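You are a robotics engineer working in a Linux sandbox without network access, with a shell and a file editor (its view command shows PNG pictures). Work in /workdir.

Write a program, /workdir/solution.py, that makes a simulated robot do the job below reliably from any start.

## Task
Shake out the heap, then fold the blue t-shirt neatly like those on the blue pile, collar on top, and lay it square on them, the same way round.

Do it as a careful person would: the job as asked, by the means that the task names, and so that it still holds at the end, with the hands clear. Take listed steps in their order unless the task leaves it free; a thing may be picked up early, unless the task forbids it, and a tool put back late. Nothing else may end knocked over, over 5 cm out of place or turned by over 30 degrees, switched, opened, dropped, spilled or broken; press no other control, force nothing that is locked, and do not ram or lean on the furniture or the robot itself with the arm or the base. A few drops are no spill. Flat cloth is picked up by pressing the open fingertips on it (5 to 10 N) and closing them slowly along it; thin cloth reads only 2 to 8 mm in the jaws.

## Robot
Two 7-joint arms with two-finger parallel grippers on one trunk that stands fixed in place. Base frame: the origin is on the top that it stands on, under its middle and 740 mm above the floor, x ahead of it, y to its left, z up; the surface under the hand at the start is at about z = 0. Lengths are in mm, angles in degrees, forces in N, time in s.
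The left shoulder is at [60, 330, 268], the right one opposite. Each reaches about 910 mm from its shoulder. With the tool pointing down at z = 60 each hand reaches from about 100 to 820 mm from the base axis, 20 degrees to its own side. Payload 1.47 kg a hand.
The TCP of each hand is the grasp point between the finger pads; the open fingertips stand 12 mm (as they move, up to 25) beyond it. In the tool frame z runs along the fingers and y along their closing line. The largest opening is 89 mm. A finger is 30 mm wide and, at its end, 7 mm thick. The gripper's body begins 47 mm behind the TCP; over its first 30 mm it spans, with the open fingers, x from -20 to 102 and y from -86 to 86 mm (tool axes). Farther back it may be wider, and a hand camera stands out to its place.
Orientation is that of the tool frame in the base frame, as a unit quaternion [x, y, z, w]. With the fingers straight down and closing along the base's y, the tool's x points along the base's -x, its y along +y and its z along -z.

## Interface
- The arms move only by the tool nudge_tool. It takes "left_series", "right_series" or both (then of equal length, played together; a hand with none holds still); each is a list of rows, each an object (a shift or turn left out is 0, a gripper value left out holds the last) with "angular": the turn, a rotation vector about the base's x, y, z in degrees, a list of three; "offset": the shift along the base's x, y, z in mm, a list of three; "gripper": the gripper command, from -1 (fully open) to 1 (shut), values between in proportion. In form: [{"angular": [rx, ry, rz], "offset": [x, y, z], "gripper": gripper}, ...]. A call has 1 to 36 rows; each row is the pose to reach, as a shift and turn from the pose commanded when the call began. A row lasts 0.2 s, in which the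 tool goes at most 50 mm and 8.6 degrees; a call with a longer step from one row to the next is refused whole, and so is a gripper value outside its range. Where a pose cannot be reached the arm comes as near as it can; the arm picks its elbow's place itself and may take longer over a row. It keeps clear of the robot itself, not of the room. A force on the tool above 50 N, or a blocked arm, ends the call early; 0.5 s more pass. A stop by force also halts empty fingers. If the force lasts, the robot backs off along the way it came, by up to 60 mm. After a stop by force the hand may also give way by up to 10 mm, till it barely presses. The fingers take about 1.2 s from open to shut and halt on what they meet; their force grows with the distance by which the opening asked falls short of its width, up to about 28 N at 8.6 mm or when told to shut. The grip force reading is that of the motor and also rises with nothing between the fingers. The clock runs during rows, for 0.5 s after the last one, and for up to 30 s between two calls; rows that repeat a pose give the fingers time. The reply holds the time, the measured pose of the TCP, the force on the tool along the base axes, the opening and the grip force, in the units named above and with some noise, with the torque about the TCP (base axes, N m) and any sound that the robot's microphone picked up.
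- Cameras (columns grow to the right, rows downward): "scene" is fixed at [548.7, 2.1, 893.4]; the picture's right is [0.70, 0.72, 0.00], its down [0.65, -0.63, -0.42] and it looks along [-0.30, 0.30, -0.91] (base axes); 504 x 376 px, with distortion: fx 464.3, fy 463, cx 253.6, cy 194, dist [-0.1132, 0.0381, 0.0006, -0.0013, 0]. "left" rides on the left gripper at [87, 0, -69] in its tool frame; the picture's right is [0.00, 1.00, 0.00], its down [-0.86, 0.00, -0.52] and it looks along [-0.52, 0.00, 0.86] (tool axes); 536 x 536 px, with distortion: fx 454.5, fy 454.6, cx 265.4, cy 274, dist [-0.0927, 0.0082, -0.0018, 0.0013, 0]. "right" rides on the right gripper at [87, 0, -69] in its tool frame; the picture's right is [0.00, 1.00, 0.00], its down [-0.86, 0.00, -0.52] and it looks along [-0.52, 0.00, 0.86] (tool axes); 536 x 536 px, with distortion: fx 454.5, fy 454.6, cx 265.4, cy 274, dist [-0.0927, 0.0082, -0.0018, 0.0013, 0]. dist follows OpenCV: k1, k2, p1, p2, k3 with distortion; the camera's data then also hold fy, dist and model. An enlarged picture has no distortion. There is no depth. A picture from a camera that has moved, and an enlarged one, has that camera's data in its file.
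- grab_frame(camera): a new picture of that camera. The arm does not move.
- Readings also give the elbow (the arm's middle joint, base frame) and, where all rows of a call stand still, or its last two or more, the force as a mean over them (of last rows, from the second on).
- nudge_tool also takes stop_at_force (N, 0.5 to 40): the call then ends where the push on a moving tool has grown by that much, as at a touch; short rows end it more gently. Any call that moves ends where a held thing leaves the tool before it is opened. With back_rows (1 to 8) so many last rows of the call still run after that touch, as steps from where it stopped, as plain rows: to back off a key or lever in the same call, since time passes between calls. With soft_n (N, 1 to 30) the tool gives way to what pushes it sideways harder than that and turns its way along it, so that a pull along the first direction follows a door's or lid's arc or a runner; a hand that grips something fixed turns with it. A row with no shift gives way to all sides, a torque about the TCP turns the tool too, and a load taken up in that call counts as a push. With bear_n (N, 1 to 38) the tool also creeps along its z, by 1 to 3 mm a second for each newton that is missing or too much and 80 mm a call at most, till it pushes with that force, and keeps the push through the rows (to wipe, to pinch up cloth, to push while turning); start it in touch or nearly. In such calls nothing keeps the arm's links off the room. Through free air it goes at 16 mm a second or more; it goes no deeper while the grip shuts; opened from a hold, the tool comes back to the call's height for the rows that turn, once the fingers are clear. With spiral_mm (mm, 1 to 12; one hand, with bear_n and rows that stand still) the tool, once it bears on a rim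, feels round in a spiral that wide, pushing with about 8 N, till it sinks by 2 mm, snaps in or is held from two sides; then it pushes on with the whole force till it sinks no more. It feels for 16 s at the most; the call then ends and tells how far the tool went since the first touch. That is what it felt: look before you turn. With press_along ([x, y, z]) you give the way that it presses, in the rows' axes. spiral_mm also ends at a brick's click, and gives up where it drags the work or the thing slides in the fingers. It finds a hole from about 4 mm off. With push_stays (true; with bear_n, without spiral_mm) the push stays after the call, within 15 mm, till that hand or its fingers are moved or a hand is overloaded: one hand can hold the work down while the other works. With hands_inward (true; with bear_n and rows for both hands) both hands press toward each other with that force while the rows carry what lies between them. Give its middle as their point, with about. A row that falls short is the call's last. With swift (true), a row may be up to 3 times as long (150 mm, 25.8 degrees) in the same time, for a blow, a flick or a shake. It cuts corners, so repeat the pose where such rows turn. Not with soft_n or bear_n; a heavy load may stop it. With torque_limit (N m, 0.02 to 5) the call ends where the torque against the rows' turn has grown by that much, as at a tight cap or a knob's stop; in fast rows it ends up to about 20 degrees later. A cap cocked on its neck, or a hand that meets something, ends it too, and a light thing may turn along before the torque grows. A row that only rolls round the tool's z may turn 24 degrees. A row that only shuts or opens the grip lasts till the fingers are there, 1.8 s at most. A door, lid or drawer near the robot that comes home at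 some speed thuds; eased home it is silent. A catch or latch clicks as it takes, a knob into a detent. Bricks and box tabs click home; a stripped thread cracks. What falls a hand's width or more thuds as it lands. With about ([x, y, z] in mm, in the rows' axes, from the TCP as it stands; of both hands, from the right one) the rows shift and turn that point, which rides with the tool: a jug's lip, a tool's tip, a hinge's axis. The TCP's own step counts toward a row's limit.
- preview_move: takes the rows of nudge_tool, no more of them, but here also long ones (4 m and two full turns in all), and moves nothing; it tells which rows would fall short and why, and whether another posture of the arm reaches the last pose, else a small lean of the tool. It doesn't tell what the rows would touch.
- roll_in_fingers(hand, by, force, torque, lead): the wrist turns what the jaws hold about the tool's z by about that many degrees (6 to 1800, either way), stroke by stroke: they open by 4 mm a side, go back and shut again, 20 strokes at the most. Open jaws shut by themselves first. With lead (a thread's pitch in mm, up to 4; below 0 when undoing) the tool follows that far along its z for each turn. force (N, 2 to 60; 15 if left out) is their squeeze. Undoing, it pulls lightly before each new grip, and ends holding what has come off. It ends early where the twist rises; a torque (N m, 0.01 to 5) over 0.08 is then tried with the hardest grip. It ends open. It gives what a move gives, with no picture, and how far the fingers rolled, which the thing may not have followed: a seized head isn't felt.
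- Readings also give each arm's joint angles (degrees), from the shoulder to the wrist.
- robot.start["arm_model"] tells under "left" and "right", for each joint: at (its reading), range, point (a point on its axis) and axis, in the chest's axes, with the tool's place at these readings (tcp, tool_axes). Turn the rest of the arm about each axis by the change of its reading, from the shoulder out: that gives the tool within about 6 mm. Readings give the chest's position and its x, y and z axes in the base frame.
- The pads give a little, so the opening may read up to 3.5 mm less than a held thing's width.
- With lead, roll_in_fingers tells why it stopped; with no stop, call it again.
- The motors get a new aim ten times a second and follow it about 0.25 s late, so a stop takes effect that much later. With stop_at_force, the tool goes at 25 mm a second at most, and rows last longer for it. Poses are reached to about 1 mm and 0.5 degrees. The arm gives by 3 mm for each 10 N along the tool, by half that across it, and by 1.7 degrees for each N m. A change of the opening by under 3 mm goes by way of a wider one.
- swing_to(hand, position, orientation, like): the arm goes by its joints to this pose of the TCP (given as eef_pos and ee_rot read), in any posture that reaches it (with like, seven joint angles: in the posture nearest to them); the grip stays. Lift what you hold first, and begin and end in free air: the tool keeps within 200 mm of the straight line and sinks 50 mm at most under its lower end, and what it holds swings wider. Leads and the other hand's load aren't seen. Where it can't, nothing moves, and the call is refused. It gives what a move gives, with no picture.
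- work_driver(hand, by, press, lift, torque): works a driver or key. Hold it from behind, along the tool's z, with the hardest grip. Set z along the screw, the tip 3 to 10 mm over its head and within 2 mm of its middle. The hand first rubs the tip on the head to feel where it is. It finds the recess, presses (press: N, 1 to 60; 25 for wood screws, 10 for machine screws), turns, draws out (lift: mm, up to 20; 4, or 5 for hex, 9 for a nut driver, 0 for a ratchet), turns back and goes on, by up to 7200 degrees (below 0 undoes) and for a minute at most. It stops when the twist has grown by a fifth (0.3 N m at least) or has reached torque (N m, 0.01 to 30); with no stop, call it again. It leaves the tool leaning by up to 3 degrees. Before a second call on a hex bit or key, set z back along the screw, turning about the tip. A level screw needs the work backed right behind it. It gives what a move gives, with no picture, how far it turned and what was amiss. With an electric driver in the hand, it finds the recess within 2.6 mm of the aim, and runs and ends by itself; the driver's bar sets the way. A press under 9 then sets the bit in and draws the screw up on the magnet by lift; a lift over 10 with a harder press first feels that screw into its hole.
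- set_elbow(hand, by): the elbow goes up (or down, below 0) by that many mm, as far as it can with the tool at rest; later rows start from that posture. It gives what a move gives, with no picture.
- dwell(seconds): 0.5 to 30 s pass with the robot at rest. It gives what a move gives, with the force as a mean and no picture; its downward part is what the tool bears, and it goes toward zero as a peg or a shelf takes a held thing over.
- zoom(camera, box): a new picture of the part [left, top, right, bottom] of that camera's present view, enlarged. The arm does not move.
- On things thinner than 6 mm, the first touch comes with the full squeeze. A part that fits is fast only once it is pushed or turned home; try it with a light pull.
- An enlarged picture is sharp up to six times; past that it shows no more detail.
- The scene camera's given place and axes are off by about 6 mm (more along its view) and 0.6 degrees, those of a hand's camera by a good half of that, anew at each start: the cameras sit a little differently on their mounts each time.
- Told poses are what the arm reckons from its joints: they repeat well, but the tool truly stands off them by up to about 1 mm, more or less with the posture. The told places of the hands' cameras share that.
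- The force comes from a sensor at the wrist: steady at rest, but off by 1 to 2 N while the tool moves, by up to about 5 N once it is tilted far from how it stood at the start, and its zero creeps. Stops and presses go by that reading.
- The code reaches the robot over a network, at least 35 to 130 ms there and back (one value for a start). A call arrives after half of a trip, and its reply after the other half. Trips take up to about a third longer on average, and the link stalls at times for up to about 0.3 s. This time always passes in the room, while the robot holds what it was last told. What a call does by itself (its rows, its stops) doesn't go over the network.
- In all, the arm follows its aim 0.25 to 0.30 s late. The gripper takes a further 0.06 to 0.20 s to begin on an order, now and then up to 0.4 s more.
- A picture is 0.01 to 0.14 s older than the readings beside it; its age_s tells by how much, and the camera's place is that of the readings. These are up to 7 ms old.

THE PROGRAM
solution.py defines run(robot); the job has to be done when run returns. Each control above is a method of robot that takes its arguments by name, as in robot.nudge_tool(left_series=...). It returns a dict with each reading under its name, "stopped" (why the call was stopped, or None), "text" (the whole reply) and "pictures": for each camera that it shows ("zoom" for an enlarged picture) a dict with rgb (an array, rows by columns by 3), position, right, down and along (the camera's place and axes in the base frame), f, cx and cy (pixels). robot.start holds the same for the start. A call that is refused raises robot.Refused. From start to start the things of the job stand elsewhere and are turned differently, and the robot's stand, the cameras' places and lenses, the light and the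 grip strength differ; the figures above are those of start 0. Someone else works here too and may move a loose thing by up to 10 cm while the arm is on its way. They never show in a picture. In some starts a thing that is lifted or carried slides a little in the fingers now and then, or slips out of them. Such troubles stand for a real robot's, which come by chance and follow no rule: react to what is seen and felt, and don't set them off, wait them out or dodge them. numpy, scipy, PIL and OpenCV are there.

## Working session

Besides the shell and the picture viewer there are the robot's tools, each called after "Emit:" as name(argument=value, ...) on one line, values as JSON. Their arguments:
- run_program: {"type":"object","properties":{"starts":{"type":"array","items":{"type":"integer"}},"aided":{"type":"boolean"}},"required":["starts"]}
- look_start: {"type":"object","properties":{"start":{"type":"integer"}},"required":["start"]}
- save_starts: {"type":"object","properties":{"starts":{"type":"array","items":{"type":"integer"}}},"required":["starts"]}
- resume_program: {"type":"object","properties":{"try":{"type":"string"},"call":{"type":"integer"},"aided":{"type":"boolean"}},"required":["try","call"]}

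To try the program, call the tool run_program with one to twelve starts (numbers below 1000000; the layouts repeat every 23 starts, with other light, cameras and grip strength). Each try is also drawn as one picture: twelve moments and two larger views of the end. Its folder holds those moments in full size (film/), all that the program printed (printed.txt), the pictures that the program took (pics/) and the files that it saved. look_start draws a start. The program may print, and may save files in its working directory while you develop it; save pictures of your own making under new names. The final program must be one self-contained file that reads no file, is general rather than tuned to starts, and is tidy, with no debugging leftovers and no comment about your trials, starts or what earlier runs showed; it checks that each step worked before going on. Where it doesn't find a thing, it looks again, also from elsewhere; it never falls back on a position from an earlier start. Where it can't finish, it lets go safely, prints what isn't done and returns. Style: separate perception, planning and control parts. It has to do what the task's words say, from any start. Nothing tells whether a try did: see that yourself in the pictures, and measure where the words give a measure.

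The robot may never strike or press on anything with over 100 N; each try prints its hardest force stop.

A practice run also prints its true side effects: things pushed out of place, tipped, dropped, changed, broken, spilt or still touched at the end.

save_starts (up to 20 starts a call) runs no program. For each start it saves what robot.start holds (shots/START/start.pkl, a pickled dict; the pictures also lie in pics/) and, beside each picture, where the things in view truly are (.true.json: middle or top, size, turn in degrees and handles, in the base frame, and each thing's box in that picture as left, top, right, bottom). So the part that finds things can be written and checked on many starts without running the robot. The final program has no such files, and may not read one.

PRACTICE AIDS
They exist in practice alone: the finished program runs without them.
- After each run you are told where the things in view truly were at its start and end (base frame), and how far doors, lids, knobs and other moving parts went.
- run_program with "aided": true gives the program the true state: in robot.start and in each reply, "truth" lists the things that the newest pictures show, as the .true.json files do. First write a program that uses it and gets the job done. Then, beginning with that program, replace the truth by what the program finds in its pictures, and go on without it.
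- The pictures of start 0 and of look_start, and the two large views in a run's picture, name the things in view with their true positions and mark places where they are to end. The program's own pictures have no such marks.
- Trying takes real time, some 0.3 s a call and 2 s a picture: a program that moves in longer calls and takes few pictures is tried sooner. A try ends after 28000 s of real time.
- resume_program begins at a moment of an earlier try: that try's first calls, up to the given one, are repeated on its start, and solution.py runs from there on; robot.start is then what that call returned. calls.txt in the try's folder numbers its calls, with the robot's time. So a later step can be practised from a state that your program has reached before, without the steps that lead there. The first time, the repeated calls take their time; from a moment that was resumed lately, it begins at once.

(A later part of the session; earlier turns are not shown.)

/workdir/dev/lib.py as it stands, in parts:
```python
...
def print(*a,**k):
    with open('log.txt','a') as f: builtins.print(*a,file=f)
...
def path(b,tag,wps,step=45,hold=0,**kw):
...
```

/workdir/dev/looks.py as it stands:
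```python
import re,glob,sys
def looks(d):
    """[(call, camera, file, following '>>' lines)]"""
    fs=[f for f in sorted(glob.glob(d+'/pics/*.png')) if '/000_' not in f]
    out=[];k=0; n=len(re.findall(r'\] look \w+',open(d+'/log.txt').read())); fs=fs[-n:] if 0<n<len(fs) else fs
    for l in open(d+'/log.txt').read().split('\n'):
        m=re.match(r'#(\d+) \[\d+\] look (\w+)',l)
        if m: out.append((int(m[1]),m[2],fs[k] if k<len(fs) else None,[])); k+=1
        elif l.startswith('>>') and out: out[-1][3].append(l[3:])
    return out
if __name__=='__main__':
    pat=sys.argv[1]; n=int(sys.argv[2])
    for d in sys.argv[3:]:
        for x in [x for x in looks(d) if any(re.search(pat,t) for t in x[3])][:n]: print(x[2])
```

Emit:
run_program(starts=[2518,2519,2520,2521,2522,2523,2524,2525,2526,2527,2528,2529])

```text
start 2518: the program ran to its end; ended at 235 s after 126 calls; force stops 0; side effects: none; picture: runs/047_start2518/film.png
truly, at the start (base frame, mm): blue t-shirt middle [589.0, 242.0, 36.0], its own corners (two of the hem, then the upper outer ends) [[522.0, 285.0, 2.0], [589.0, 255.0, 2.0], [580.0, 139.0, 1.0], [587.0, 342.0, 1.0]], the middle of its top edge [652.0, 187.0, 5.0], 19% lying open; folded blue t-shirt middle [414.0, 518.0, 31.0], turned -127.0 degrees; folded blue t-shirt middle [430.0, 518.0, 10.0], turned -129.0 degrees
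truly, at the end (base frame, mm): blue t-shirt middle [403.0, 530.0, 55.0], its own corners (two of the hem, then the upper outer ends) [[485.0, 494.0, 50.0], [440.0, 485.0, 53.0], [387.0, 493.0, 61.0], [482.0, 579.0, 45.0]], the middle of its top edge [493.0, 454.0, 43.0], 27% lying open; folded blue t-shirt middle [414.0, 518.0, 31.0], turned -126.0 degrees; folded blue t-shirt middle [430.0, 518.0, 10.0], turned -129.0 degrees

start 2519: the program ran to its end; ended at 232 s after 120 calls; force stops 0; side effects: none; picture: runs/047_start2519/film.png
truly, at the start (base frame, mm): blue t-shirt middle [491.0, 157.0, 36.0], its own corners (two of the hem, then the upper outer ends) [[427.0, 202.0, 2.0], [492.0, 170.0, 2.0], [478.0, 54.0, 1.0], [494.0, 257.0, 1.0]], the middle of its top edge [552.0, 100.0, 5.0], 20% lying open; folded blue t-shirt middle [294.0, 425.0, 31.0], turned -135.0 degrees; folded blue t-shirt middle [303.0, 420.0, 10.0], turned -137.0 degrees
truly, at the end (base frame, mm): blue t-shirt middle [287.0, 439.0, 56.0], its own corners (two of the hem, then the upper outer ends) [[338.0, 401.0, 47.0], [327.0, 362.0, 51.0], [278.0, 388.0, 66.0], [340.0, 477.0, 54.0]], the middle of its top edge [367.0, 358.0, 43.0], 27% lying open; folded blue t-shirt middle [294.0, 425.0, 31.0], turned -135.0 degrees; folded blue t-shirt middle [303.0, 420.0, 10.0], turned -137.0 degrees

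start 2520: the program ran to its end; ended at 238 s after 124 calls; force stops 0; side effects: none; picture: runs/047_start2520/film.png
truly, at the start (base frame, mm): blue t-shirt middle [537.0, 180.0, 36.0], its own corners (two of the hem, then the upper outer ends) [[466.0, 216.0, 2.0], [536.0, 193.0, 2.0], [538.0, 77.0, 1.0], [525.0, 279.0, 1.0]], the middle of its top edge [605.0, 133.0, 5.0], 20% lying open; folded blue t-shirt middle [345.0, 500.0, 31.0], turned -132.0 degrees; folded blue t-shirt middle [357.0, 496.0, 10.0], turned -134.0 degrees
truly, at the end (base frame, mm): blue t-shirt middle [342.0, 505.0, 55.0], its own corners (two of the hem, then the upper outer ends) [[413.0, 458.0, 49.0], [375.0, 442.0, 48.0], [348.0, 486.0, 53.0], [372.0, 519.0, 68.0]], the middle of its top edge [429.0, 424.0, 40.0], 28% lying open; folded blue t-shirt middle [336.0, 508.0, 31.0], turned -132.0 degrees; folded blue t-shirt middle [355.0, 498.0, 10.0], turned -135.0 degrees

start 2521: the program ran to its end; ended at 230 s after 120 calls; force stops 0; side effects: none; picture: runs/047_start2521/film.png
truly, at the start (base frame, mm): blue t-shirt middle [547.0, 206.0, 36.0], its own corners (two of the hem, then the upper outer ends) [[474.0, 236.0, 2.0], [545.0, 219.0, 2.0], [556.0, 103.0, 1.0], [527.0, 304.0, 1.0]], the middle of its top edge [619.0, 164.0, 5.0], 19% lying open; folded blue t-shirt middle [345.0, 478.0, 31.0], turned -143.0 degrees; folded blue t-shirt middle [349.0, 468.0, 10.0], turned -145.0 degrees
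truly, at the end (base frame, mm): blue t-shirt middle [337.0, 490.0, 56.0], its own corners (two of the hem, then the upper outer ends) [[390.0, 434.0, 49.0], [385.0, 428.0, 53.0], [307.0, 428.0, 67.0], [369.0, 570.0, 63.0]], the middle of its top edge [409.0, 395.0, 43.0], 26% lying open; folded blue t-shirt middle [344.0, 479.0, 31.0], turned -143.0 degrees; folded blue t-shirt middle [349.0, 468.0, 10.0], turned -145.0 degrees

start 2522: the program ran to its end; ended at 227 s after 125 calls; force stops 0; side effects: none; picture: runs/047_start2522/film.png
truly, at the start (base frame, mm): blue t-shirt middle [519.0, 161.0, 36.0], its own corners (two of the hem, then the upper outer ends) [[486.0, 233.0, 2.0], [526.0, 172.0, 2.0], [455.0, 79.0, 1.0], [571.0, 246.0, 1.0]], the middle of its top edge [543.0, 81.0, 5.0], 19% lying open; folded blue t-shirt middle [315.0, 431.0, 31.0], turned -139.0 degrees; folded blue t-shirt middle [321.0, 423.0, 10.0], turned -142.0 degrees
truly, at the end (base frame, mm): blue t-shirt middle [304.0, 446.0, 55.0], its own corners (two of the hem, then the upper outer ends) [[381.0, 420.0, 46.0], [339.0, 396.0, 61.0], [299.0, 423.0, 51.0], [359.0, 460.0, 67.0]], the middle of its top edge [370.0, 353.0, 43.0], 28% lying open; folded blue t-shirt middle [312.0, 434.0, 31.0], turned -139.0 degrees; folded blue t-shirt middle [321.0, 424.0, 10.0], turned -142.0 degrees

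start 2523: the program ran to its end; ended at 230 s after 120 calls; force stops 0; side effects: none; picture: runs/047_start2523/film.png
truly, at the start (base frame, mm): blue t-shirt middle [532.0, 226.0, 36.0], its own corners (two of the hem, then the upper outer ends) [[487.0, 292.0, 2.0], [537.0, 238.0, 2.0], [482.0, 135.0, 1.0], [570.0, 318.0, 1.0]], the middle of its top edge [568.0, 151.0, 5.0], 20% lying open; folded blue t-shirt middle [346.0, 475.0, 31.0], turned -132.0 degrees; folded blue t-shirt middle [358.0, 471.0, 10.0], turned -134.0 degrees
truly, at the end (base frame, mm): blue t-shirt middle [337.0, 487.0, 55.0], its own corners (two of the hem, then the upper outer ends) [[397.0, 466.0, 51.0], [364.0, 412.0, 50.0], [323.0, 459.0, 59.0], [423.0, 521.0, 52.0]], the middle of its top edge [422.0, 405.0, 43.0], 29% lying open; folded blue t-shirt middle [357.0, 472.0, 10.0], turned -134.0 degrees

start 2524: the program ran to its end; ended at 347 s after 176 calls; force stops 0; side effects: none; picture: runs/047_start2524/film.png
truly, at the start (base frame, mm): blue t-shirt middle [652.0, 344.0, 36.0], its own corners (two of the hem, then the upper outer ends) [[621.0, 416.0, 2.0], [659.0, 354.0, 2.0], [586.0, 263.0, 1.0], [707.0, 427.0, 1.0]], the middle of its top edge [673.0, 263.0, 5.0], 20% lying open; folded blue t-shirt middle [497.0, 608.0, 31.0], turned -150.0 degrees; folded blue t-shirt middle [504.0, 601.0, 10.0], turned -152.0 degrees
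truly, at the end (base frame, mm): blue t-shirt middle [485.0, 151.0, 8.0], its own corners (two of the hem, then the upper outer ends) [[256.0, 111.0, 10.0], [412.0, 373.0, 2.0], [667.0, 271.0, 6.0], [424.0, -41.0, 7.0]], the middle of its top edge [488.0, 143.0, 20.0], 68% lying open; folded blue t-shirt middle [497.0, 608.0, 31.0], turned -150.0 degrees; folded blue t-shirt middle [504.0, 601.0, 10.0], turned -152.0 degrees

start 2525: the program ran to its end; ended at 234 s after 124 calls; force stops 0; side effects: none; picture: runs/047_start2525/film.png
truly, at the start (base frame, mm): blue t-shirt middle [457.0, 147.0, 36.0], its own corners (two of the hem, then the upper outer ends) [[399.0, 201.0, 2.0], [459.0, 160.0, 2.0], [428.0, 47.0, 1.0], [473.0, 245.0, 1.0]], the middle of its top edge [508.0, 82.0, 5.0], 19% lying open; folded blue t-shirt middle [307.0, 440.0, 31.0], turned -143.0 degrees; folded blue t-shirt middle [312.0, 431.0, 10.0], turned -146.0 degrees
truly, at the end (base frame, mm): blue t-shirt middle [297.0, 458.0, 55.0], its own corners (two of the hem, then the upper outer ends) [[354.0, 407.0, 53.0], [332.0, 400.0, 60.0], [270.0, 420.0, 65.0], [357.0, 464.0, 60.0]], the middle of its top edge [361.0, 363.0, 43.0], 27% lying open; folded blue t-shirt middle [307.0, 440.0, 31.0], turned -143.0 degrees; folded blue t-shirt middle [312.0, 431.0, 10.0], turned -146.0 degrees

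start 2526: the program ran to its end; ended at 226 s after 120 calls; force stops 0; side effects: none; picture: runs/047_start2526/film.png
truly, at the start (base frame, mm): blue t-shirt middle [615.0, 284.0, 36.0], its own corners (two of the hem, then the upper outer ends) [[577.0, 353.0, 2.0], [621.0, 295.0, 2.0], [557.0, 198.0, 1.0], [661.0, 372.0, 1.0]], the middle of its top edge [644.0, 205.0, 5.0], 20% lying open; folded blue t-shirt middle [487.0, 592.0, 31.0], turned -131.0 degrees; folded blue t-shirt middle [500.0, 588.0, 10.0], turned -134.0 degrees
truly, at the end (base frame, mm): blue t-shirt middle [475.0, 601.0, 56.0], its own corners (two of the hem, then the upper outer ends) [[531.0, 566.0, 58.0], [522.0, 543.0, 54.0], [432.0, 522.0, 48.0], [536.0, 614.0, 68.0]], the middle of its top edge [555.0, 522.0, 43.0], 26% lying open; folded blue t-shirt middle [487.0, 592.0, 31.0], turned -131.0 degrees; folded blue t-shirt middle [500.0, 588.0, 10.0], turned -134.0 degrees

start 2527: the program ran to its end; ended at 246 s after 134 calls; force stops 0; side effects: none; picture: runs/047_start2527/film.png
truly, at the start (base frame, mm): blue t-shirt middle [497.0, 143.0, 36.0], its own corners (two of the hem, then the upper outer ends) [[451.0, 208.0, 2.0], [502.0, 156.0, 2.0], [450.0, 51.0, 1.0], [532.0, 237.0, 1.0]], the middle of its top edge [535.0, 69.0, 5.0], 19% lying open; folded blue t-shirt middle [309.0, 423.0, 31.0], turned -144.0 degrees; folded blue t-shirt middle [313.0, 414.0, 10.0], turned -146.0 degrees
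truly, at the end (base frame, mm): blue t-shirt middle [306.0, 431.0, 56.0], its own corners (two of the hem, then the upper outer ends) [[345.0, 374.0, 48.0], [315.0, 374.0, 47.0], [257.0, 359.0, 53.0], [322.0, 432.0, 61.0]], the middle of its top edge [366.0, 330.0, 34.0], 26% lying open; folded blue t-shirt middle [302.0, 434.0, 31.0], turned -144.0 degrees; folded blue t-shirt middle [312.0, 416.0, 10.0], turned -147.0 degrees

start 2528: the program ran to its end; ended at 352 s after 178 calls; force stops 0; side effects: none; picture: runs/047_start2528/film.png
truly, at the start (base frame, mm): blue t-shirt middle [537.0, 196.0, 36.0], its own corners (two of the hem, then the upper outer ends) [[465.0, 230.0, 2.0], [535.0, 209.0, 2.0], [541.0, 92.0, 1.0], [522.0, 295.0, 1.0]], the middle of its top edge [606.0, 150.0, 5.0], 19% lying open; folded blue t-shirt middle [345.0, 459.0, 31.0], turned -130.0 degrees; folded blue t-shirt middle [359.0, 457.0, 10.0], turned -132.0 degrees
truly, at the end (base frame, mm): blue t-shirt middle [298.0, 29.0, 8.0], its own corners (two of the hem, then the upper outer ends) [[372.0, 285.0, 2.0], [542.0, 27.0, 16.0], [319.0, -207.0, 15.0], [252.0, 109.0, 1.0]], the middle of its top edge [128.0, -64.0, 11.0], 77% lying open

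start 2529: the program ran to its end; ended at 257 s after 121 calls; force stops 0; side effects: none; picture: runs/047_start2529/film.png
truly, at the start (base frame, mm): blue t-shirt middle [596.0, 314.0, 36.0], its own corners (two of the hem, then the upper outer ends) [[554.0, 381.0, 2.0], [602.0, 326.0, 2.0], [543.0, 225.0, 1.0], [637.0, 405.0, 1.0]], the middle of its top edge [629.0, 238.0, 5.0], 19% lying open; folded blue t-shirt middle [377.0, 519.0, 31.0], turned -132.0 degrees; folded blue t-shirt middle [389.0, 515.0, 10.0], turned -135.0 degrees
truly, at the end (base frame, mm): blue t-shirt middle [379.0, 524.0, 56.0], its own corners (two of the hem, then the upper outer ends) [[438.0, 478.0, 49.0], [436.0, 448.0, 48.0], [365.0, 451.0, 66.0], [403.0, 572.0, 52.0]], the middle of its top edge [469.0, 444.0, 41.0], 27% lying open; folded blue t-shirt middle [377.0, 519.0, 31.0], turned -132.0 degrees; folded blue t-shirt middle [389.0, 515.0, 10.0], turned -135.0 degrees
```

```bash
cd /workdir/dev; grep -h -E ">>|variant" ../runs/047_start2524/log.txt | grep -v -E "plan |wall" | cut -c1-220; echo; grep -h -E ">>|variant" ../runs/047_start2528/log.txt | grep -v -E "plan |wall" | cut -c1-220; echo; grep -H -E "half:|transfer:|inspect|Setback|sleeves \[\[" ../runs/047_*/log.txt | sed 's/.*047_start//; s/.log.txt:>>//' | cut -c1-200; python3 fin.py both 047
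```

```text
variant None
>> table [(45, 948), (-135, 1500), (135, 258), (-45, 546)] 1
>> pile [497. 610.] 120.1 218 179 29
>> places 330 [([207.0, 331.0], np.float64(330.0), 51), ([615.0, 142.0], np.float64(165.0), 30), ([223.0, 237.0], np.float64(315.0), 14)] [0.0, 0.0]
>> spread: area 28 hem None print True
>> pinch {'left': 3.6}
>> spread: area 50 hem None print True
>> pinch {'left': 2.8, 'right': 3.6}
>> spread: area 103 hem 318 print True
>> pinch {'left': 3.2, 'right': 4.8}
>> spread: area 141 hem 300 print False
>>   flat? length 435 misfit 1.8 Frame(origin=array([232.40248718, 222.63694757]), angle=np.float64(314.23261618996435))
>> side: misfit 1.8 Frame(origin=array([232.40248718, 222.63694757]), angle=np.float64(314.23261618996435))
>> sleeves [[85.0, 182.0], [114.0, -222.0]]
>> pinch {'left': 4.3, 'right': 3.6}
>> side: misfit 2.1 Frame(origin=array([232.02457037, 221.61192607]), angle=np.float64(314.2941598560226))
>> sleeves []
>> side: misfit 2.1 Frame(origin=array([232.02457037, 221.61192607]), angle=np.float64(314.2941598560226))
>> pinch {'left': 5.2, 'right': 4.3}
>> side: misfit 1.2 Frame(origin=array([236.48465075, 226.71256881]), angle=np.float64(315.4550266487854))
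>> pinch {'left': 4.8, 'right': 2.8}
>> half: strip 437 183 out 8 [(60, 93, 88), (130, 90, 89), (200, 90, 91), (300, 91, 92), (400, 86, 88)]
>> pinch {'left': 4.3, 'right': 4.1}
>> pile [497. 610.] 120.4 218 179 29
>> transfer: bundle 219 193 out 4 emblem [114.  -7.] 6480
>> pinch {'left': 4.1}
>> inspect: box 221 191 -3.0 s -8.0 0.0 t -5.0 21.0 emblem [123.   2.] 5429 slack 19 skew -9
>>   contact 19
>> inspect: box 219 207 -2.0 s -6.0 -1.0 t -23.0 10.0 emblem [118. -19.] 6302 slack 2 skew 2
>> Starting over: it does not lie square on the pile.
>> places 238 [([207.0, 331.0], np.float64(330.0), 51), ([615.0, 142.0], np.float64(165.0), 30), ([223.0, 237.0], np.float64(315.0), 14)] [0.0, 0.0]
>> pinch {'left': 3.2}
>> pile [497. 610.] 120.3 219 179 29
>> places 238 [([207.0, 331.0], np.float64(330.0), 51), ([615.0, 142.0], np.float64(165.0), 30), ([223.0, 237.0], np.float64(315.0), 14)] [0.0, 0.0]
>> spread: area 58 hem None print True
>> pinch {'left': 2.8, 'right': 3.2}
>> spread: area 115 hem None print True
>> pinch {'left': 4.1, 'right': 3.2}

variant faceup
>> table [(45, 750), (-135, 1500), (135, 258), (-45, 546)] 1
>> pile [337. 468.] 140.8 219 179 34
>> places 0 [([243.0, 295.0], np.float64(322.5), 25), ([566.0, -25.0], np.float64(157.5), -2), ([223.0, 237.0], np.float64(315.0), 14)] [0.03, 0.0]
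>> spread: area 28 hem None print True
>> pinch {'left': 2.3, 'right': 6.8}
>> spread: area 92 hem 305 print True
>> pinch {'left': 3.2, 'right': 4.0}
>> spread: area 143 hem 298 print False
>>   flat? length 442 misfit 2.3 Frame(origin=array([239.02154821, 241.7143684 ]), angle=np.float64(313.51422463262384))
>> side: misfit 2.3 Frame(origin=array([239.02155048, 241.71430703]), angle=np.float64(313.5142316988117))
>> sleeves [[110.0, -225.0]]
>> pinch {'right': 4.4}
>> side: misfit 2.5 Frame(origin=array([239.31710775, 241.66961364]), angle=np.float64(313.46149750788663))
>> sleeves []
>> side: misfit 2.5 Frame(origin=array([239.32064591, 241.66954526]), angle=np.float64(313.46117923979887))
>> pinch {'left': 4.0, 'right': 3.2}
>> side: misfit 1.4 Frame(origin=array([239.99353067, 234.9871791 ]), angle=np.float64(315.6357211018469))
>> pinch {'left': 3.6, 'right': 3.6}
>> half: strip 441 189 out 2 [(60, 96, 91), (130, 94, 92), (200, 93, 95), (300, 94, 94), (400, 92, 92)]
>> pinch {'left': 0.0, 'right': 2.3}
>> pinch {'left': 3.6}
>> pile [337. 467.] 140.6 218 179 34
>> transfer: none
>> Starting over: the last fold went awry.
>> places 0 [([243.0, 295.0], np.float64(322.5), 25), ([566.0, -25.0], np.float64(157.5), -2), ([223.0, 237.0], np.float64(315.0), 14)] [0.0, 0.0]
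>> spread: area 43 hem None print True
>> pinch {'left': 0.0, 'right': 4.4}
>> pinch {'left': 0.0}
>> pinch {'left': 0.0}
>> Setback: the fingers got no hold of the cloth
>> spread: area 42 hem None print True
>> pinch {'left': 0.0, 'right': 3.6}
>> pinch {'left': 3.6}
>> spread: area 81 hem None print True
>> pinch {'left': 2.9, 'right': 2.9}
>> spread: area 121 hem 306 print False
>> pinch {'left': 0.0}
>> pinch {'left': 2.9}

2518 sleeves [[114.0, 232.0], [125.0, -210.0]]
2518 half: strip 445 186 out 5 [(60, 93, 94), (130, 92, 94), (200, 92, 93), (300, 92, 86), (400, 92, 81)]
2518 transfer: bundle 223 188 out 7 emblem [118.  -4.] 6692
2518 inspect: box 221 184 -3.5 s 0.0 10.0 t -9.0 11.0 emblem [130.   1.] 6044 slack 12 skew -6
2518 inspect: box 221 190 -4.0 s 1.0 11.0 t -13.0 15.0 emblem [129.   5.] 6188 slack -5 skew -7
2519 sleeves [[123.0, -225.0]]
2519 half: strip 441 185 out 5 [(60, 91, 88), (130, 91, 91), (200, 92, 92), (300, 92, 92), (400, 90, 89)]
2519 transfer: bundle 233 188 out 6 emblem [120. -14.] 6576
2519 inspect: box 221 179 0.0 s 1.0 9.0 t -3.0 8.0 emblem [130.  -9.] 5580 slack 19 skew -2
2519 inspect: box 221 185 0.0 s 3.0 10.0 t -9.0 11.0 emblem [126. -11.] 6566 slack -3 skew -2
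2520 sleeves [[116.0, 218.0], [115.0, -200.0]]
2520 half: strip 442 182 out 4 [(60, 93, 95), (130, 91, 93), (200, 90, 90), (300, 90, 87), (400, 82, 79)]
2520 transfer: bundle 227 192 out 6 emblem [128.  -5.] 7168
2520 inspect: box 233 186 -3.0 s -7.0 8.0 t -5.0 11.0 emblem [127.  -0.] 6514 slack 6 skew -4
2520 inspect: box 232 190 -2.0 s -8.0 8.0 t -6.0 13.0 emblem [123.  -3.] 6939 slack -4 skew -2
2521 sleeves [[109.0, -222.0]]
2521 half: strip 430 174 out 4 [(60, 88, 89), (130, 88, 87), (200, 87, 87), (300, 85, 83), (400, 84, 75)]
2521 transfer: bundle 228 189 out 3 emblem [130.  -3.] 7212
2521 inspect: box 218 182 2.0 s -3.0 5.0 t -13.0 -2.0 emblem [132.  -8.] 5137 slack 15 skew 0
2521 inspect: box 217 187 2.0 s -3.0 4.0 t -12.0 9.0 emblem [127.   7.] 5476 slack -9 skew -4
2522 sleeves [[112.0, 230.0], [108.0, -231.0]]
2522 half: strip 433 176 out 2 [(60, 88, 88), (130, 86, 87), (200, 88, 87), (300, 89, 88), (400, 81, 85)]
2522 transfer: bundle 238 185 out 2 emblem [123.   5.] 6836
2522 inspect: box 226 181 0.0 s 3.0 12.0 t -10.0 -2.0 emblem [125.  -0.] 6134 slack 10 skew -1
2522 inspect: box 225 189 -1.0 s 1.0 12.0 t -10.0 8.0 emblem [121.  11.] 6208 slack -2 skew -6
2523 sleeves [[118.0, -203.0]]
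2523 half: strip 438 190 out 6 [(60, 96, 90), (130, 94, 93), (200, 94, 94), (300, 95, 96), (400, 93, 92)]
2523 transfer: bundle 241 193 out 4 emblem [122.  -4.] 6240
2523 inspect: box 228 186 -1.5 s -1.0 11.0 t -9.0 7.0 emblem [123.  -4.] 5562 slack 15 skew -4
2523 inspect: box 227 192 -2.0 s -2.0 10.0 t -11.0 16.0 emblem [119.  -3.] 6327 slack -9 skew -4
2524 sleeves [[85.0, 182.0], [114.0, -222.0]]
2524 half: strip 437 183 out 8 [(60, 93, 88), (130, 90, 89), (200, 90, 91), (300, 91, 92), (400, 86, 88)]
2524 transfer: bundle 219 193 out 4 emblem [114.  -7.] 6480
2524 inspect: box 221 191 -3.0 s -8.0 0.0 t -5.0 21.0 emblem [123.   2.] 5429 slack 19 skew -9
2524 inspect: box 219 207 -2.0 s -6.0 -1.0 t -23.0 10.0 emblem [118. -19.] 6302 slack 2 skew 2
2525 sleeves [[111.0, 227.0], [108.0, -225.0]]
2525 half: strip 439 177 out 4 [(60, 91, 91), (130, 87, 89), (200, 88, 88), (300, 88, 87), (400, 83, 84)]
2525 transfer: bundle 235 187 out 7 emblem [123.  -5.] 6480
2525 inspect: box 223 181 0.0 s 3.0 14.0 t -7.0 2.0 emblem [131.  -3.] 5456 slack 15 skew 2
2525 inspect: box 224 186 -1.5 s 3.0 15.0 t -5.0 11.0 emblem [129.   1.] 6480 slack 0 skew 0
2526 sleeves [[108.0, 224.0]]
2526 half: strip 441 179 out 5 [(60, 85, 89), (130, 89, 88), (200, 89, 88), (300, 88, 88), (400, 85, 89)]
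2526 transfer: bundle 226 177 out 9 emblem [122.   1.] 6340
2526 inspect: box 219 173 0.0 s 1.0 10.0 t -6.0 4.0 emblem [127.   7.] 5897 slack 8 skew 2
2526 inspect: box 221 178 -1.5 s -0.0 11.0 t -6.0 5.0 emblem [123.  10.] 6635 slack -3 skew -2
2527 sleeves [[111.0, 232.0]]
2527 sleeves [[122.0, -184.0]]
2527 half: strip 438 174 out 3 [(60, 87, 89), (130, 87, 88), (200, 87, 87), (300, 85, 85), (400, 79, 81)]
2527 transfer: bundle 237 180 out 3 emblem [122.  -3.] 6860
2527 inspect: box 229 171 -0.5 s -5.0 9.0 t 3.0 0.0 emblem [117.   1.] 5546 slack 12 skew -6
2527 inspect: box 230 179 -2.0 s -8.0 9.0 t -3.0 2.0 emblem [111.  -6.] 6275 slack -4 skew 0
2528 sleeves [[110.0, -225.0]]
2528 half: strip 441 189 out 2 [(60, 96, 91), (130, 94, 92), (200, 93, 95), (300, 94, 94), (400, 92, 92)]
2528 transfer: none
2528 Setback: the fingers got no hold of the cloth
2529 sleeves [[113.0, -227.0]]
2529 half: strip 444 185 out 2 [(60, 93, 93), (130, 92, 92), (200, 92, 92), (300, 92, 92), (400, 88, 91)]
2529 transfer: bundle 221 197 out 3 emblem [117. -12.] 6860
2529 inspect: box 226 186 1.5 s -12.0 -2.0 t -13.0 4.0 emblem [121. -11.] 6192 slack 11 skew -4
2529 inspect: box 225 189 0.0 s -12.0 -4.0 t -9.0 13.0 emblem [122.  -4.] 5306 slack -6 skew -7
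```

View /workdir/dev/view/a.png

```text
The path /workdir/dev/view/a.png does not exist. Please provide a valid path.
```

```bash
cd /workdir/dev; grep -n "a.png" fin.py | head; ls -la ../view/ | tail -5; cat ../runs/047_start2528/log.txt | sed -n '/half: strip/,/transfer: none/p' | cut -c1-260
```

```text
16:cv2.imwrite('/workdir/view/a.png',np.vstack([np.hstack(T[i:i+n]) for i in range(0,len(T),n)]))
drwxr-xr-x 8 agent agent    4096 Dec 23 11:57 ..
-rw-r--r-- 1 agent agent 3381900 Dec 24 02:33 a.png
-rw-r--r-- 1 agent agent 2359893 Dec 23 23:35 b.png
-rw-r--r-- 1 agent agent 1999922 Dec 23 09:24 sheet0.png
-rw-r--r-- 1 agent agent 1700172 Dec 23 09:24 sheet1.png
>> half: strip 441 189 out 2 [(60, 96, 91), (130, 94, 92), (200, 93, 95), (300, 94, 94), (400, 92, 92)]
>>   plan ('left', 'right') (0, 0) 17
#83 [923] t=165.0 nudge 1  l[359, 80, 475] g43.6 F1 r[435, -193, 239] g43.2 F1 
#84 [924] t=166.7 swing   l[303, 271, 167] g43.6 F1 r[435, -193, 239] g43.2 F0 l dq1 [5, -35, 0, 157, 9, 65, 47] 
#85 [927] t=170.4 swing   l[304, 270, 167] g43.6 F0 r[195, 162, 167] g43.6 F1 r dq5 [71, 5, 4, 123, -9, 41, 37] 
#86 [928] look left
#87 [929] look right
#88 [934] t=171.9 nudge 4  l[303, 271, 31] g43.6 F0 r[196, 162, 31] g43.6 F1 
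#89 [958] t=174.4 nudge 9 ['bear_n'] l[305, 270, 28] g0.0 F5 r[198, 164, 31] g2.3 F6 
>> pinch {'left': 0.0, 'right': 2.3}
#90 [968] t=175.6 nudge 3  l[303, 270, 53] g43.9 F0 r[198, 164, 31] g2.3 F7 
#91 [975] t=176.3 nudge 1  l[310, 266, 31] g43.9 F1 r[198, 164, 31] g2.3 F6 
#92 [997] t=178.7 nudge 9 ['bear_n'] l[311, 265, 29] g3.6 F5 r[198, 164, 31] g2.3 F7 
>> pinch {'left': 3.6}
#93 [1031] t=182.8 nudge 17  l[574, 13, 46] g3.6 F1 r[464, -111, 44] g2.3 F1 
#94 [1057] t=185.9 nudge 7  l[592, -4, 163] g21.6 F1 r[484, -129, 165] g21.6 F1 
#95 [1061] t=188.7 swing   l[516, 299, 373] g21.6 F1 r[484, -129, 164] g21.6 F1 l dq0 [-2, -15, 4, 112, 2, 68, 37] 
#96 [1062] t=190.5 swing   l[303, 449, 376] g21.6 F1 r[484, -129, 164] g21.6 F1 l dq0 [-26, -67, 0, 150, 0, 66, 0] 
#97 [1064] t=193.1 nudge 1  l[302, 450, 375] g88.8 F1 r[484, -129, 164] g21.6 F1 
#98 [1066] look left
>> pile [337. 467.] 140.6 218 179 34
#99 [1068] t=195.7 swing   l[302, 450, 375] g88.8 F1 r[131, 64, 239] g21.6 F1 r dq3 [76, -13, 2, 129, 1, 64, -25] 
#100 [1071] t=198.5 swing   l[434, 31, 375] g88.8 F1 r[131, 64, 239] g21.6 F1 l dq0 [39, -22, 0, 127, 0, 44, 0] 
#101 [1072] look left
>> transfer: none
```

View /workdir/view/a.png

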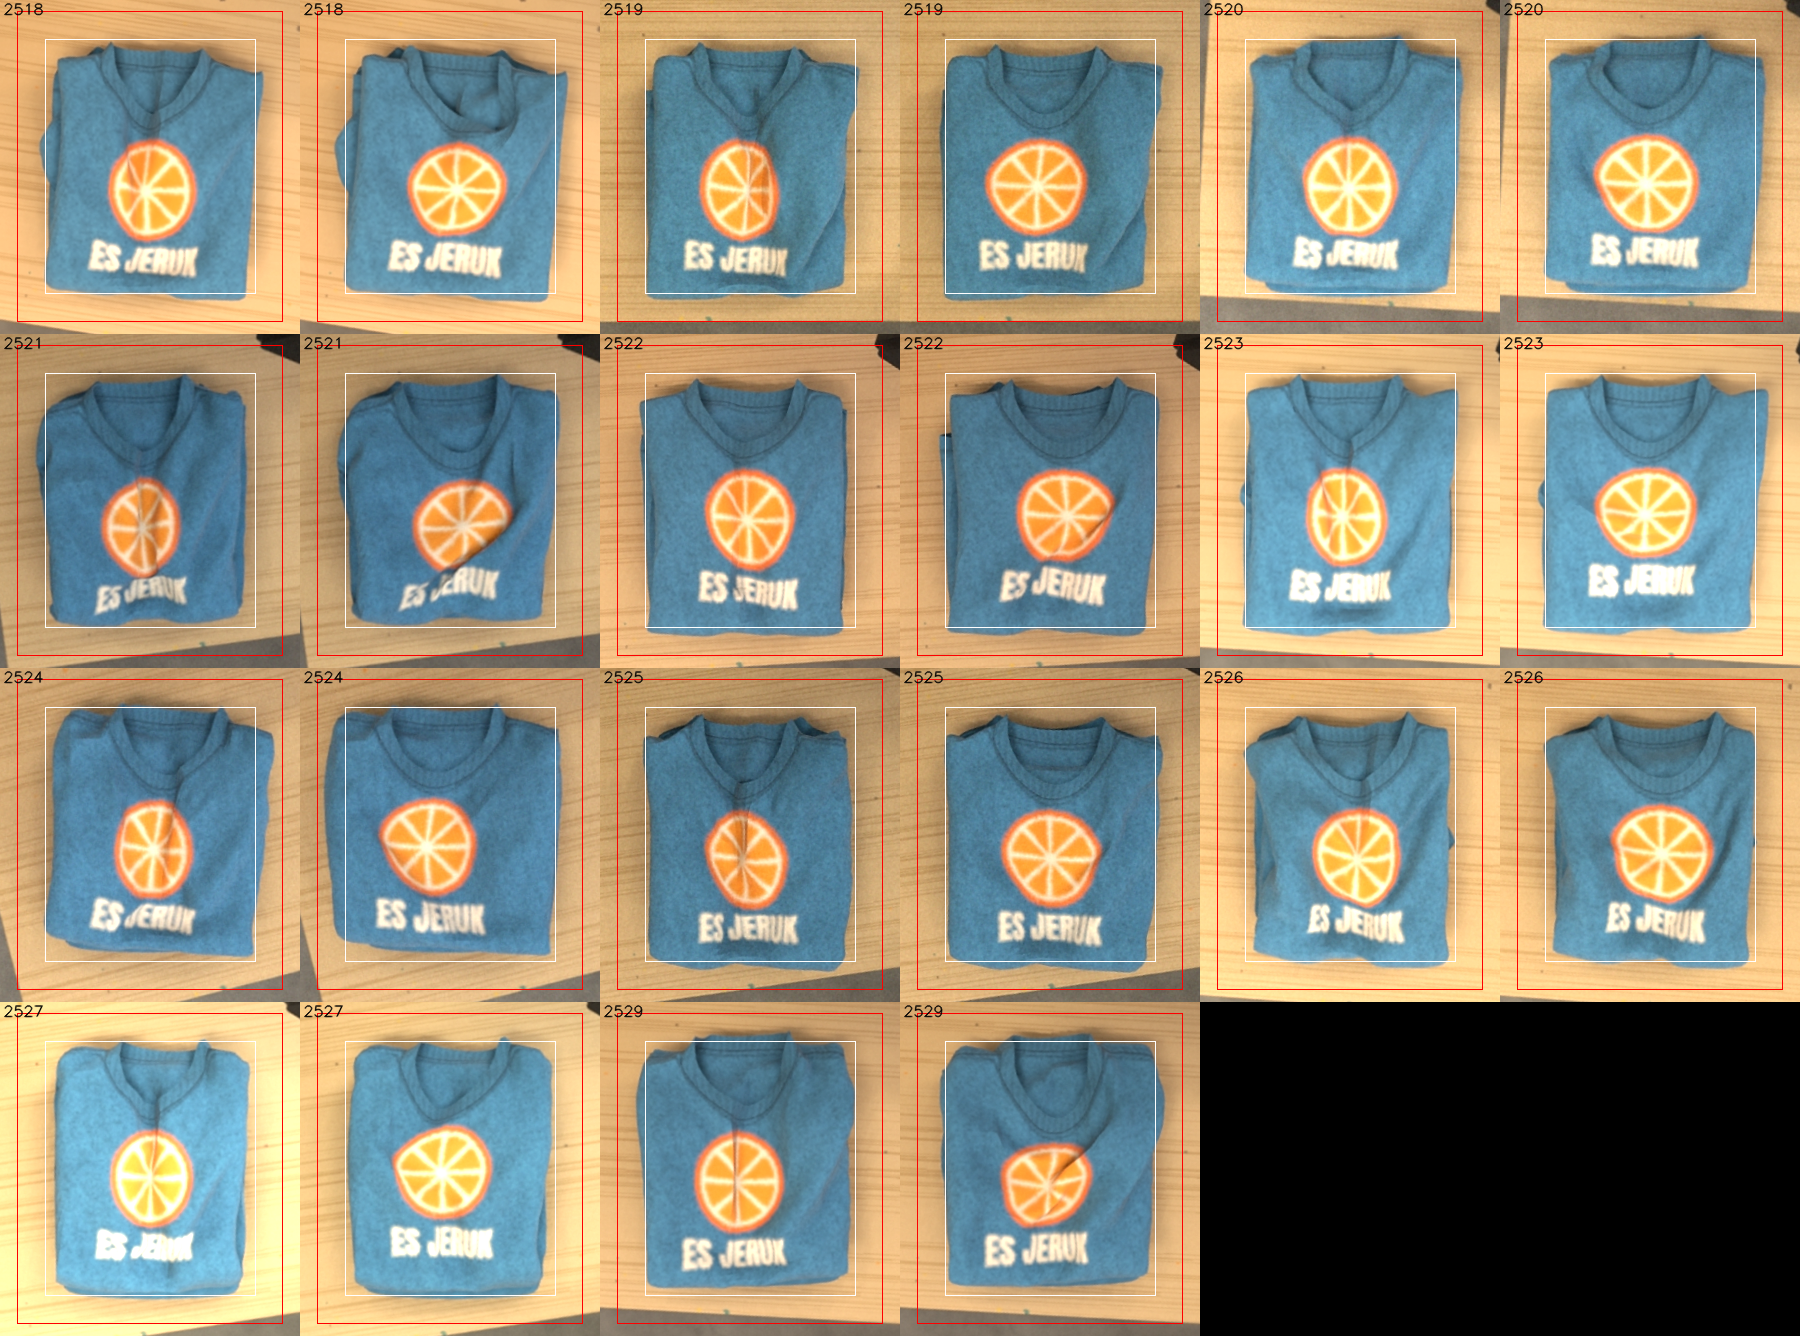

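```bash
cd /workdir/dev; ls ../runs/047_start2528/pics | grep -E "^0?(8[0-9]|9[0-9]|10[0-9])_" | grep png; python3 - <<'E'
import cv2,numpy as np,glob
d='/workdir/runs/047_start2528/pics/'
fs=sorted(glob.glob(d+'*.png'))
import re
sel=[f for f in fs if 78<=int(re.findall(r'(\d+)_',f.split('/')[-1])[0])<=102]
print(sel)
ims=[cv2.resize(cv2.imread(f),(536,536)) for f in sel]
while len(ims)%3: ims.append(ims[0]*0)
cv2.imwrite('/workdir/view/a.png',np.vstack([np.hstack(ims[i:i+3]) for i in range(0,len(ims),3)]))
E
ls ../runs/047_start2528/pics | head -80 | tr '\n' ' '
```

```text
088_right.png
093_left.png
094_right.png
104_left.png
109_left.png
['/workdir/runs/047_start2528/pics/078_right.png', '/workdir/runs/047_start2528/pics/088_right.png', '/workdir/runs/047_start2528/pics/093_left.png', '/workdir/runs/047_start2528/pics/094_right.png']
000_left.json 000_left.png 000_right.json 000_right.png 000_scene.json 000_scene.png 001_scene.json 001_scene.png 002_left.json 002_left.png 003_right.json 003_right.png 005_left.json 005_left.png 008_left.json 008_left.png 010_right.json 010_right.png 013_right.json 013_right.png 015_left.json 015_left.png 018_left.json 018_left.png 021_left.json 021_left.png 026_left.json 026_left.png 027_right.json 027_right.png 042_right.json 042_right.png 047_left.json 047_left.png 048_right.json 048_right.png 061_left.json 061_left.png 064_right.json 064_right.png 072_left.json 072_left.png 077_left.json 077_left.png 078_right.json 078_right.png 088_right.json 088_right.png 093_left.json 093_left.png 094_right.json 094_right.png 104_left.json 104_left.png 109_left.json 109_left.png 110_right.json 110_right.png 123_left.json 123_left.png 126_left.json 126_left.png 131_left.json 131_left.png 132_right.json 132_right.png 145_scene.json 145_scene.png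 146_left.json 146_left.png 147_right.json 147_right.png 149_left.json 149_left.png 151_left.json 151_left.png 154_right.json 154_right.png 156_right.json 156_right.png 
```

```bash
cd /workdir/dev; cat seq.py; cat rep.py; grep -n "look" ../runs/047_start2528/log.txt | tr '\n' ' ' | cut -c1-1500; python3 seq.py 300 047_start2528
```

```text
"""seq.py size run.. : crops of all the looks that were followed by a report"""
import sys,glob,re; sys.path.insert(0,'/workdir/dev')
from looks import looks
import cv2,numpy as np
S=int(sys.argv[1]); out=[]
for r in sys.argv[2:]:
  for d in sorted(glob.glob(f'/workdir/runs/{r}*')):
    for x in looks(d):
        tag=[t.split()[0] for t in x[3] if re.match(r'\s*(spread|sleeves|side:|half:|transfer:|inspect|look:)',t)]
        if not tag or not x[2]: continue
        im=cv2.imread(x[2]); hsv=cv2.cvtColor(im,cv2.COLOR_BGR2HSV); m=((hsv[...,0]>90)&(hsv[...,0]<115)&(hsv[...,1]>90)).astype(np.uint8)
        if m.sum()<50: continue
        k,lab,st,c=cv2.connectedComponentsWithStats(m); i=1+np.argmax(st[1:,4]); cx,cy=st[i,0]+st[i,2]/2,st[i,1]+st[i,3]/2; h=int(max(st[i,2:4])/2+14)
        y=cv2.resize(cv2.getRectSubPix(im,(2*h,2*h),(cx,cy)),(S,S),interpolation=cv2.INTER_AREA); cv2.putText(y,f'{d[-4:]} #{x[0]} {tag[-1]}',(3,14),0,.45,(0,0,255),1,cv2.LINE_AA); out.append(y)
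w=min(1500//S,len(out))
while len(out)%w: out.append(out[0]*0)
cv2.imwrite('/workdir/view/a.png',np.vstack([np.hstack(out[i:i+w]) for i in range(0,len(out),w)]))
"""rep.py RUN: short text report + view/a.png with spread, strip, bundle, end for each start"""
import sys,glob,re; sys.path.insert(0,'/workdir/dev')
from looks import looks
import cv2,numpy as np,geo
ds=sorted(glob.glob(f'/workdir/runs/{sys.argv[1]}_start*')); cols=[]; S=int(sys.argv[2]) if len(sys.argv)>2 else 250
pats=sys.argv[3].split(',') if len(sys.argv)>3 else ['flat','half:','transfer:','inspect']
for d in ds:
    T=open(d+'/log.txt').read(); out=[]
    for l in T.split('\n'):
        if l.startswith('variant'): out.append(l)
        if 'Error' in l or 'REFUSED' in l: out.append(l[:120])
        if not l.startswith('>>'): continue
        l=l[3:].strip()
        if l.startswith('spread'): out.append('S'+l.split()[2])
        elif l.startswith('plan'): m=int(l.split()[-1]); out+=[f'[{m}]'] if -8<m<5 else []
        elif l.startswith('flat?'): out.append('flat '+re.sub(r'\s+',' ',re.search(r'length (.*) Frame',l)[1].replace('misfit ','').replace('sleeves ','')))
        elif l.startswith('half'): w=eval(l[l.index('['):]); out.append('strip '+' '.join(l.split()[2:4])+' '+'/'.join(str(a+b) for s,a,b in w))
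        elif l.startswith('transfer'): out.append(re.sub(r'\s+',' ',l[10:]))
        elif l.startswith('pinch'): out+=['p'+'/'.join(re.findall(r'[\d.]+',l))] if min(map(float,re.findall(r'[\d.]+',l)))<2.1 else []
        elif not l.startswith(('table','pile [','places','cuff','grips','side:','folded','contact')): out.append(l[:150])
    P=set(re.findall(r'   P \(\[(\d+)\.0, (-?\d+)',T)); P=np.array(list(P),float)
    tz=re.findall(r"'top_z': ([\d.]+)",T); t=re.findall(r' t=([\d.]+)',T)
    print(d[-4:],f'L{int(d.split("start")[-1])%23}',' | '.join(out),'| top',tz[-1:] ,'t',t[-1:],'PILE MOVED' if len(P) and np.ptp(P,axis=0).max()>6 else '')
    L=looks(d); r=[]
    for pat in pats:
        k=-2 if pat.endswith('2') else -1; pat=pat.rstrip('2')
        x=[x for x in L if any(pat in t for t in x[3])]
        if len(x)<-k: x=[]
        if not x: r.append(np.zeros((S,S,3),np.uint8)); continue
        im=geo.load(x[k][2])['rgb']
        hsv=cv2.cvtColor(im,cv2.COLOR_RGB2HSV); m=((hsv[...,0]>90)&(hsv[...,0]<115)&(hsv[...,1]>90)).astype(np.uint8)
        n,lab,st,c=cv2.connectedComponentsWithStats(m); i=1+np.argmax(st[1:,4]); cx,cy=st[i,0]+st[i,2]/2,st[i,1]+st[i,3]/2; h=int(max(st[i,2:4])/2+12)
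        r.append(cv2.resize(cv2.getRectSubPix(im,(2*h,2*h),(cx,cy)),(S,S),interpolation=cv2.INTER_AREA)[:,:,::-1])
    c=np.vstack(r); cv2.putText(c,d[-4:],(3,14),0,0.5,(0,0,255),1,cv2.LINE_AA); cols.append(c)
while len(cols)%6: cols.append(np.zeros_like(cols[0]))
cv2.imwrite('/workdir/view/a.png',np.vstack([np.hstack(cols[i:i+6]) for i in range(0,len(cols),6)]))
2:#1 [1] look scene 3:#2 [3] look left 4:#3 [4] look right 6:#5 [7] look left 8:#7 [13] look left 10:#9 [16] look right 12:#11 [19] look right 19:#13 [32] look left 21:#15 [36] look left 25:#17 [45] look left 31:#21 [55] look left 32:#22 [56] look right 44:#33 [368] look right 68:#37 [393] look left 69:#38 [395] look right 79:#47 [531] look left 87:#50 [536] look right 94:#56 [640] look left 102:#60 [648] look left 103:#61 [649] look right 112:#69 [793] look right 118:#73 [801] look left 119:#74 [802] look right 128:#82 [921] look left 134:#86 [928] look left 135:#87 [929] look right 148:#98 [1066] look left 152:#101 [1072] look left 161:#105 [1085] look left 162:#106 [1086] look right 178:#118 [1353] look scene 179:#119 [1355] look left 180:#120 [1356] look right 182:#122 [1360] look left 184:#124 [1366] look left 186:#126 [1371] look right 188:#128 [1375] look right 192:#132 [1382] look right 198:#136 [1393] look left 199:#137 [1395] look right 215:#151 [1616] look right 222:#155 [1626] look left 223:#156 [1627] look right 235:#167 [1744] look right 278:#171 [1768] look left 
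```

View /workdir/view/a.png

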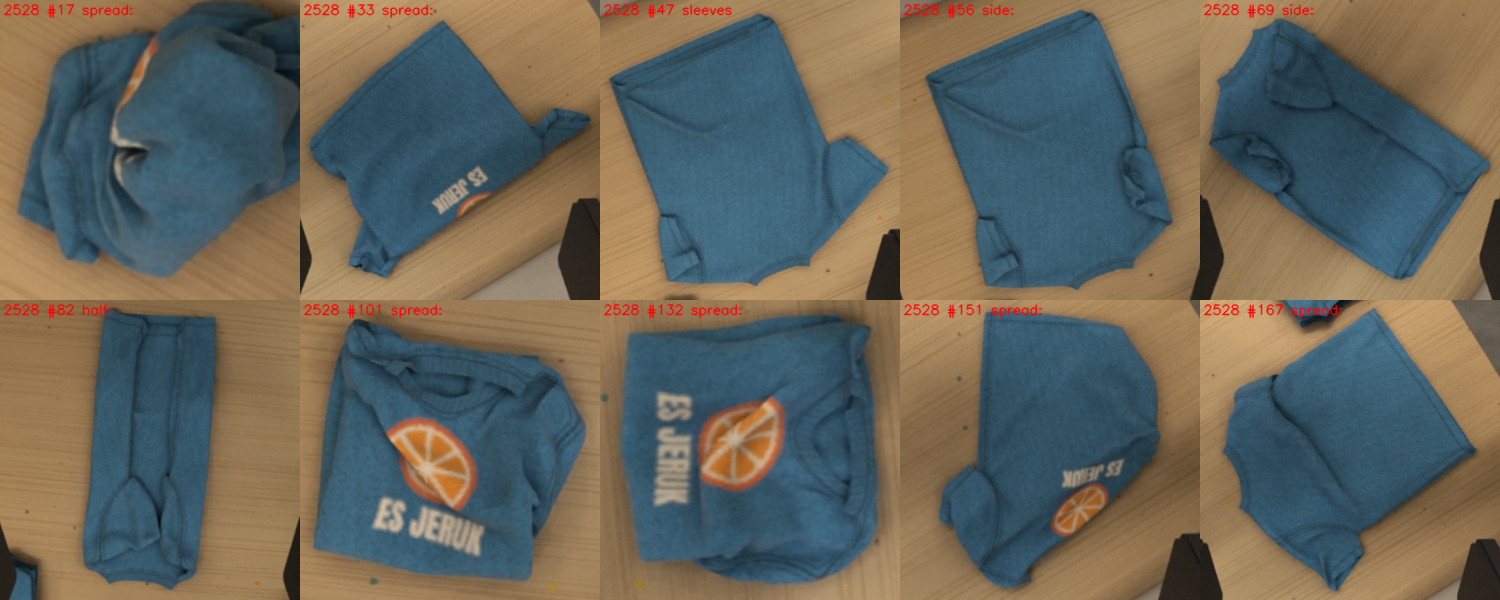

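```bash
cd /workdir/dev; python3 - <<'E'
import glob,re
for d in sorted(glob.glob('/workdir/runs/04[0-7]_start*')):
    try: T=open(d+'/log.txt').read()
    except: continue
    for m in re.finditer(r'>> half: strip (\d+) (\d+)(.*?)>> (transfer:[^\n]*|Start[^\n]*|Setb[^\n]*)',T,re.S):
        p=re.findall(r'>> pinch (.*)',m[3]); z=re.findall(r"bear_n'\] l\[\S+ \S+ (\d+)\].*? r\[\S+ \S+ (\d+)\]",m[3])
        v=[list(map(float,re.findall(r'[\d.]+',x))) for x in p]
        if p and (len(p)>1 or min(v[0])<2.6 or 'none' in m[4]): print(d[-13:],m[1],m[2],v,z,m[4][:70])
n=0
for d in sorted(glob.glob('/workdir/runs/04[0-7]_start*')):
    try: n+=open(d+'/log.txt').read().count('half: strip')
    except: pass
print(n)
E
python3 - <<'E'
import sys; sys.path.insert(0,'/workdir/dev')
from looks import looks
import cv2,numpy as np
L={x[0]:x for x in looks('/workdir/runs/047_start2528')}
print([(k,L[k][2][-14:]) for k in (82,86,87)])
cv2.imwrite('/workdir/view/a.png',np.hstack([cv2.imread(L[k][2]) for k in (82,86,87)]))
E
```

```text
043_start2445 440 182 [[0.3, 4.1], [4.4]] [('31', '30'), ('31', '30')] transfer: bundle 225 194 out 8 emblem [120.  -8.] 6004
043_start2454 424 182 [[3.6, 4.8]] [('28', '31')] transfer: none
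043_start2457 447 182 [[0.0, 3.4], [6.5]] [('29', '28'), ('29', '28')] transfer: bundle 241 177 out 2 emblem [121.  -7.] 6640
044_start2461 443 179 [[1.1, 2.5], [4.3]] [('30', '30'), ('30', '30')] transfer: bundle 230 190 out 10 emblem [125.  -3.] 6624
044_start2462 442 187 [[0.0, 6.1], [3.8]] [('28', '29'), ('28', '29')] transfer: bundle 224 199 out 2 emblem [128. -16.] 5924
044_start2470 437 181 [[2.0, 4.8], [6.5]] [('31', '29'), ('31', '29')] transfer: bundle 239 196 out 3 emblem [123.  -7.] 7108
045_start2485 427 192 [[0.0, 3.5], [2.8]] [('30', '30'), ('30', '30')] transfer: bundle 232 206 out 10 emblem [116.  -9.] 7316
045_start2490 435 188 [[2.4, 4.0]] [('30', '29')] transfer: bundle 204 194 out 7 emblem [98. -4.] 6316
045_start2497 433 190 [[3.6, 2.4]] [('29', '30')] transfer: bundle 231 201 out 4 emblem [120. -10.] 7068
046_start2511 448 186 [[2.5, 3.6]] [('30', '31')] transfer: bundle 228 215 out 8 emblem [125. -12.] 7168
046_start2514 438 179 [[0.7, 3.6], [5.3]] [('30', '31'), ('30', '31')] transfer: bundle 233 193 out 3 emblem [120.  -7.] 6832
046_start2517 441 179 [[5.5, 2.4]] [('30', '30')] transfer: bundle 206 193 out 20 emblem [114. -12.] 7092
047_start2528 441 189 [[0.0, 2.3], [3.6]] [('28', '31'), ('29', '31')] transfer: none
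52
[(82, 's/104_left.png'), (86, 's/109_left.png'), (87, '/110_right.png')]
```

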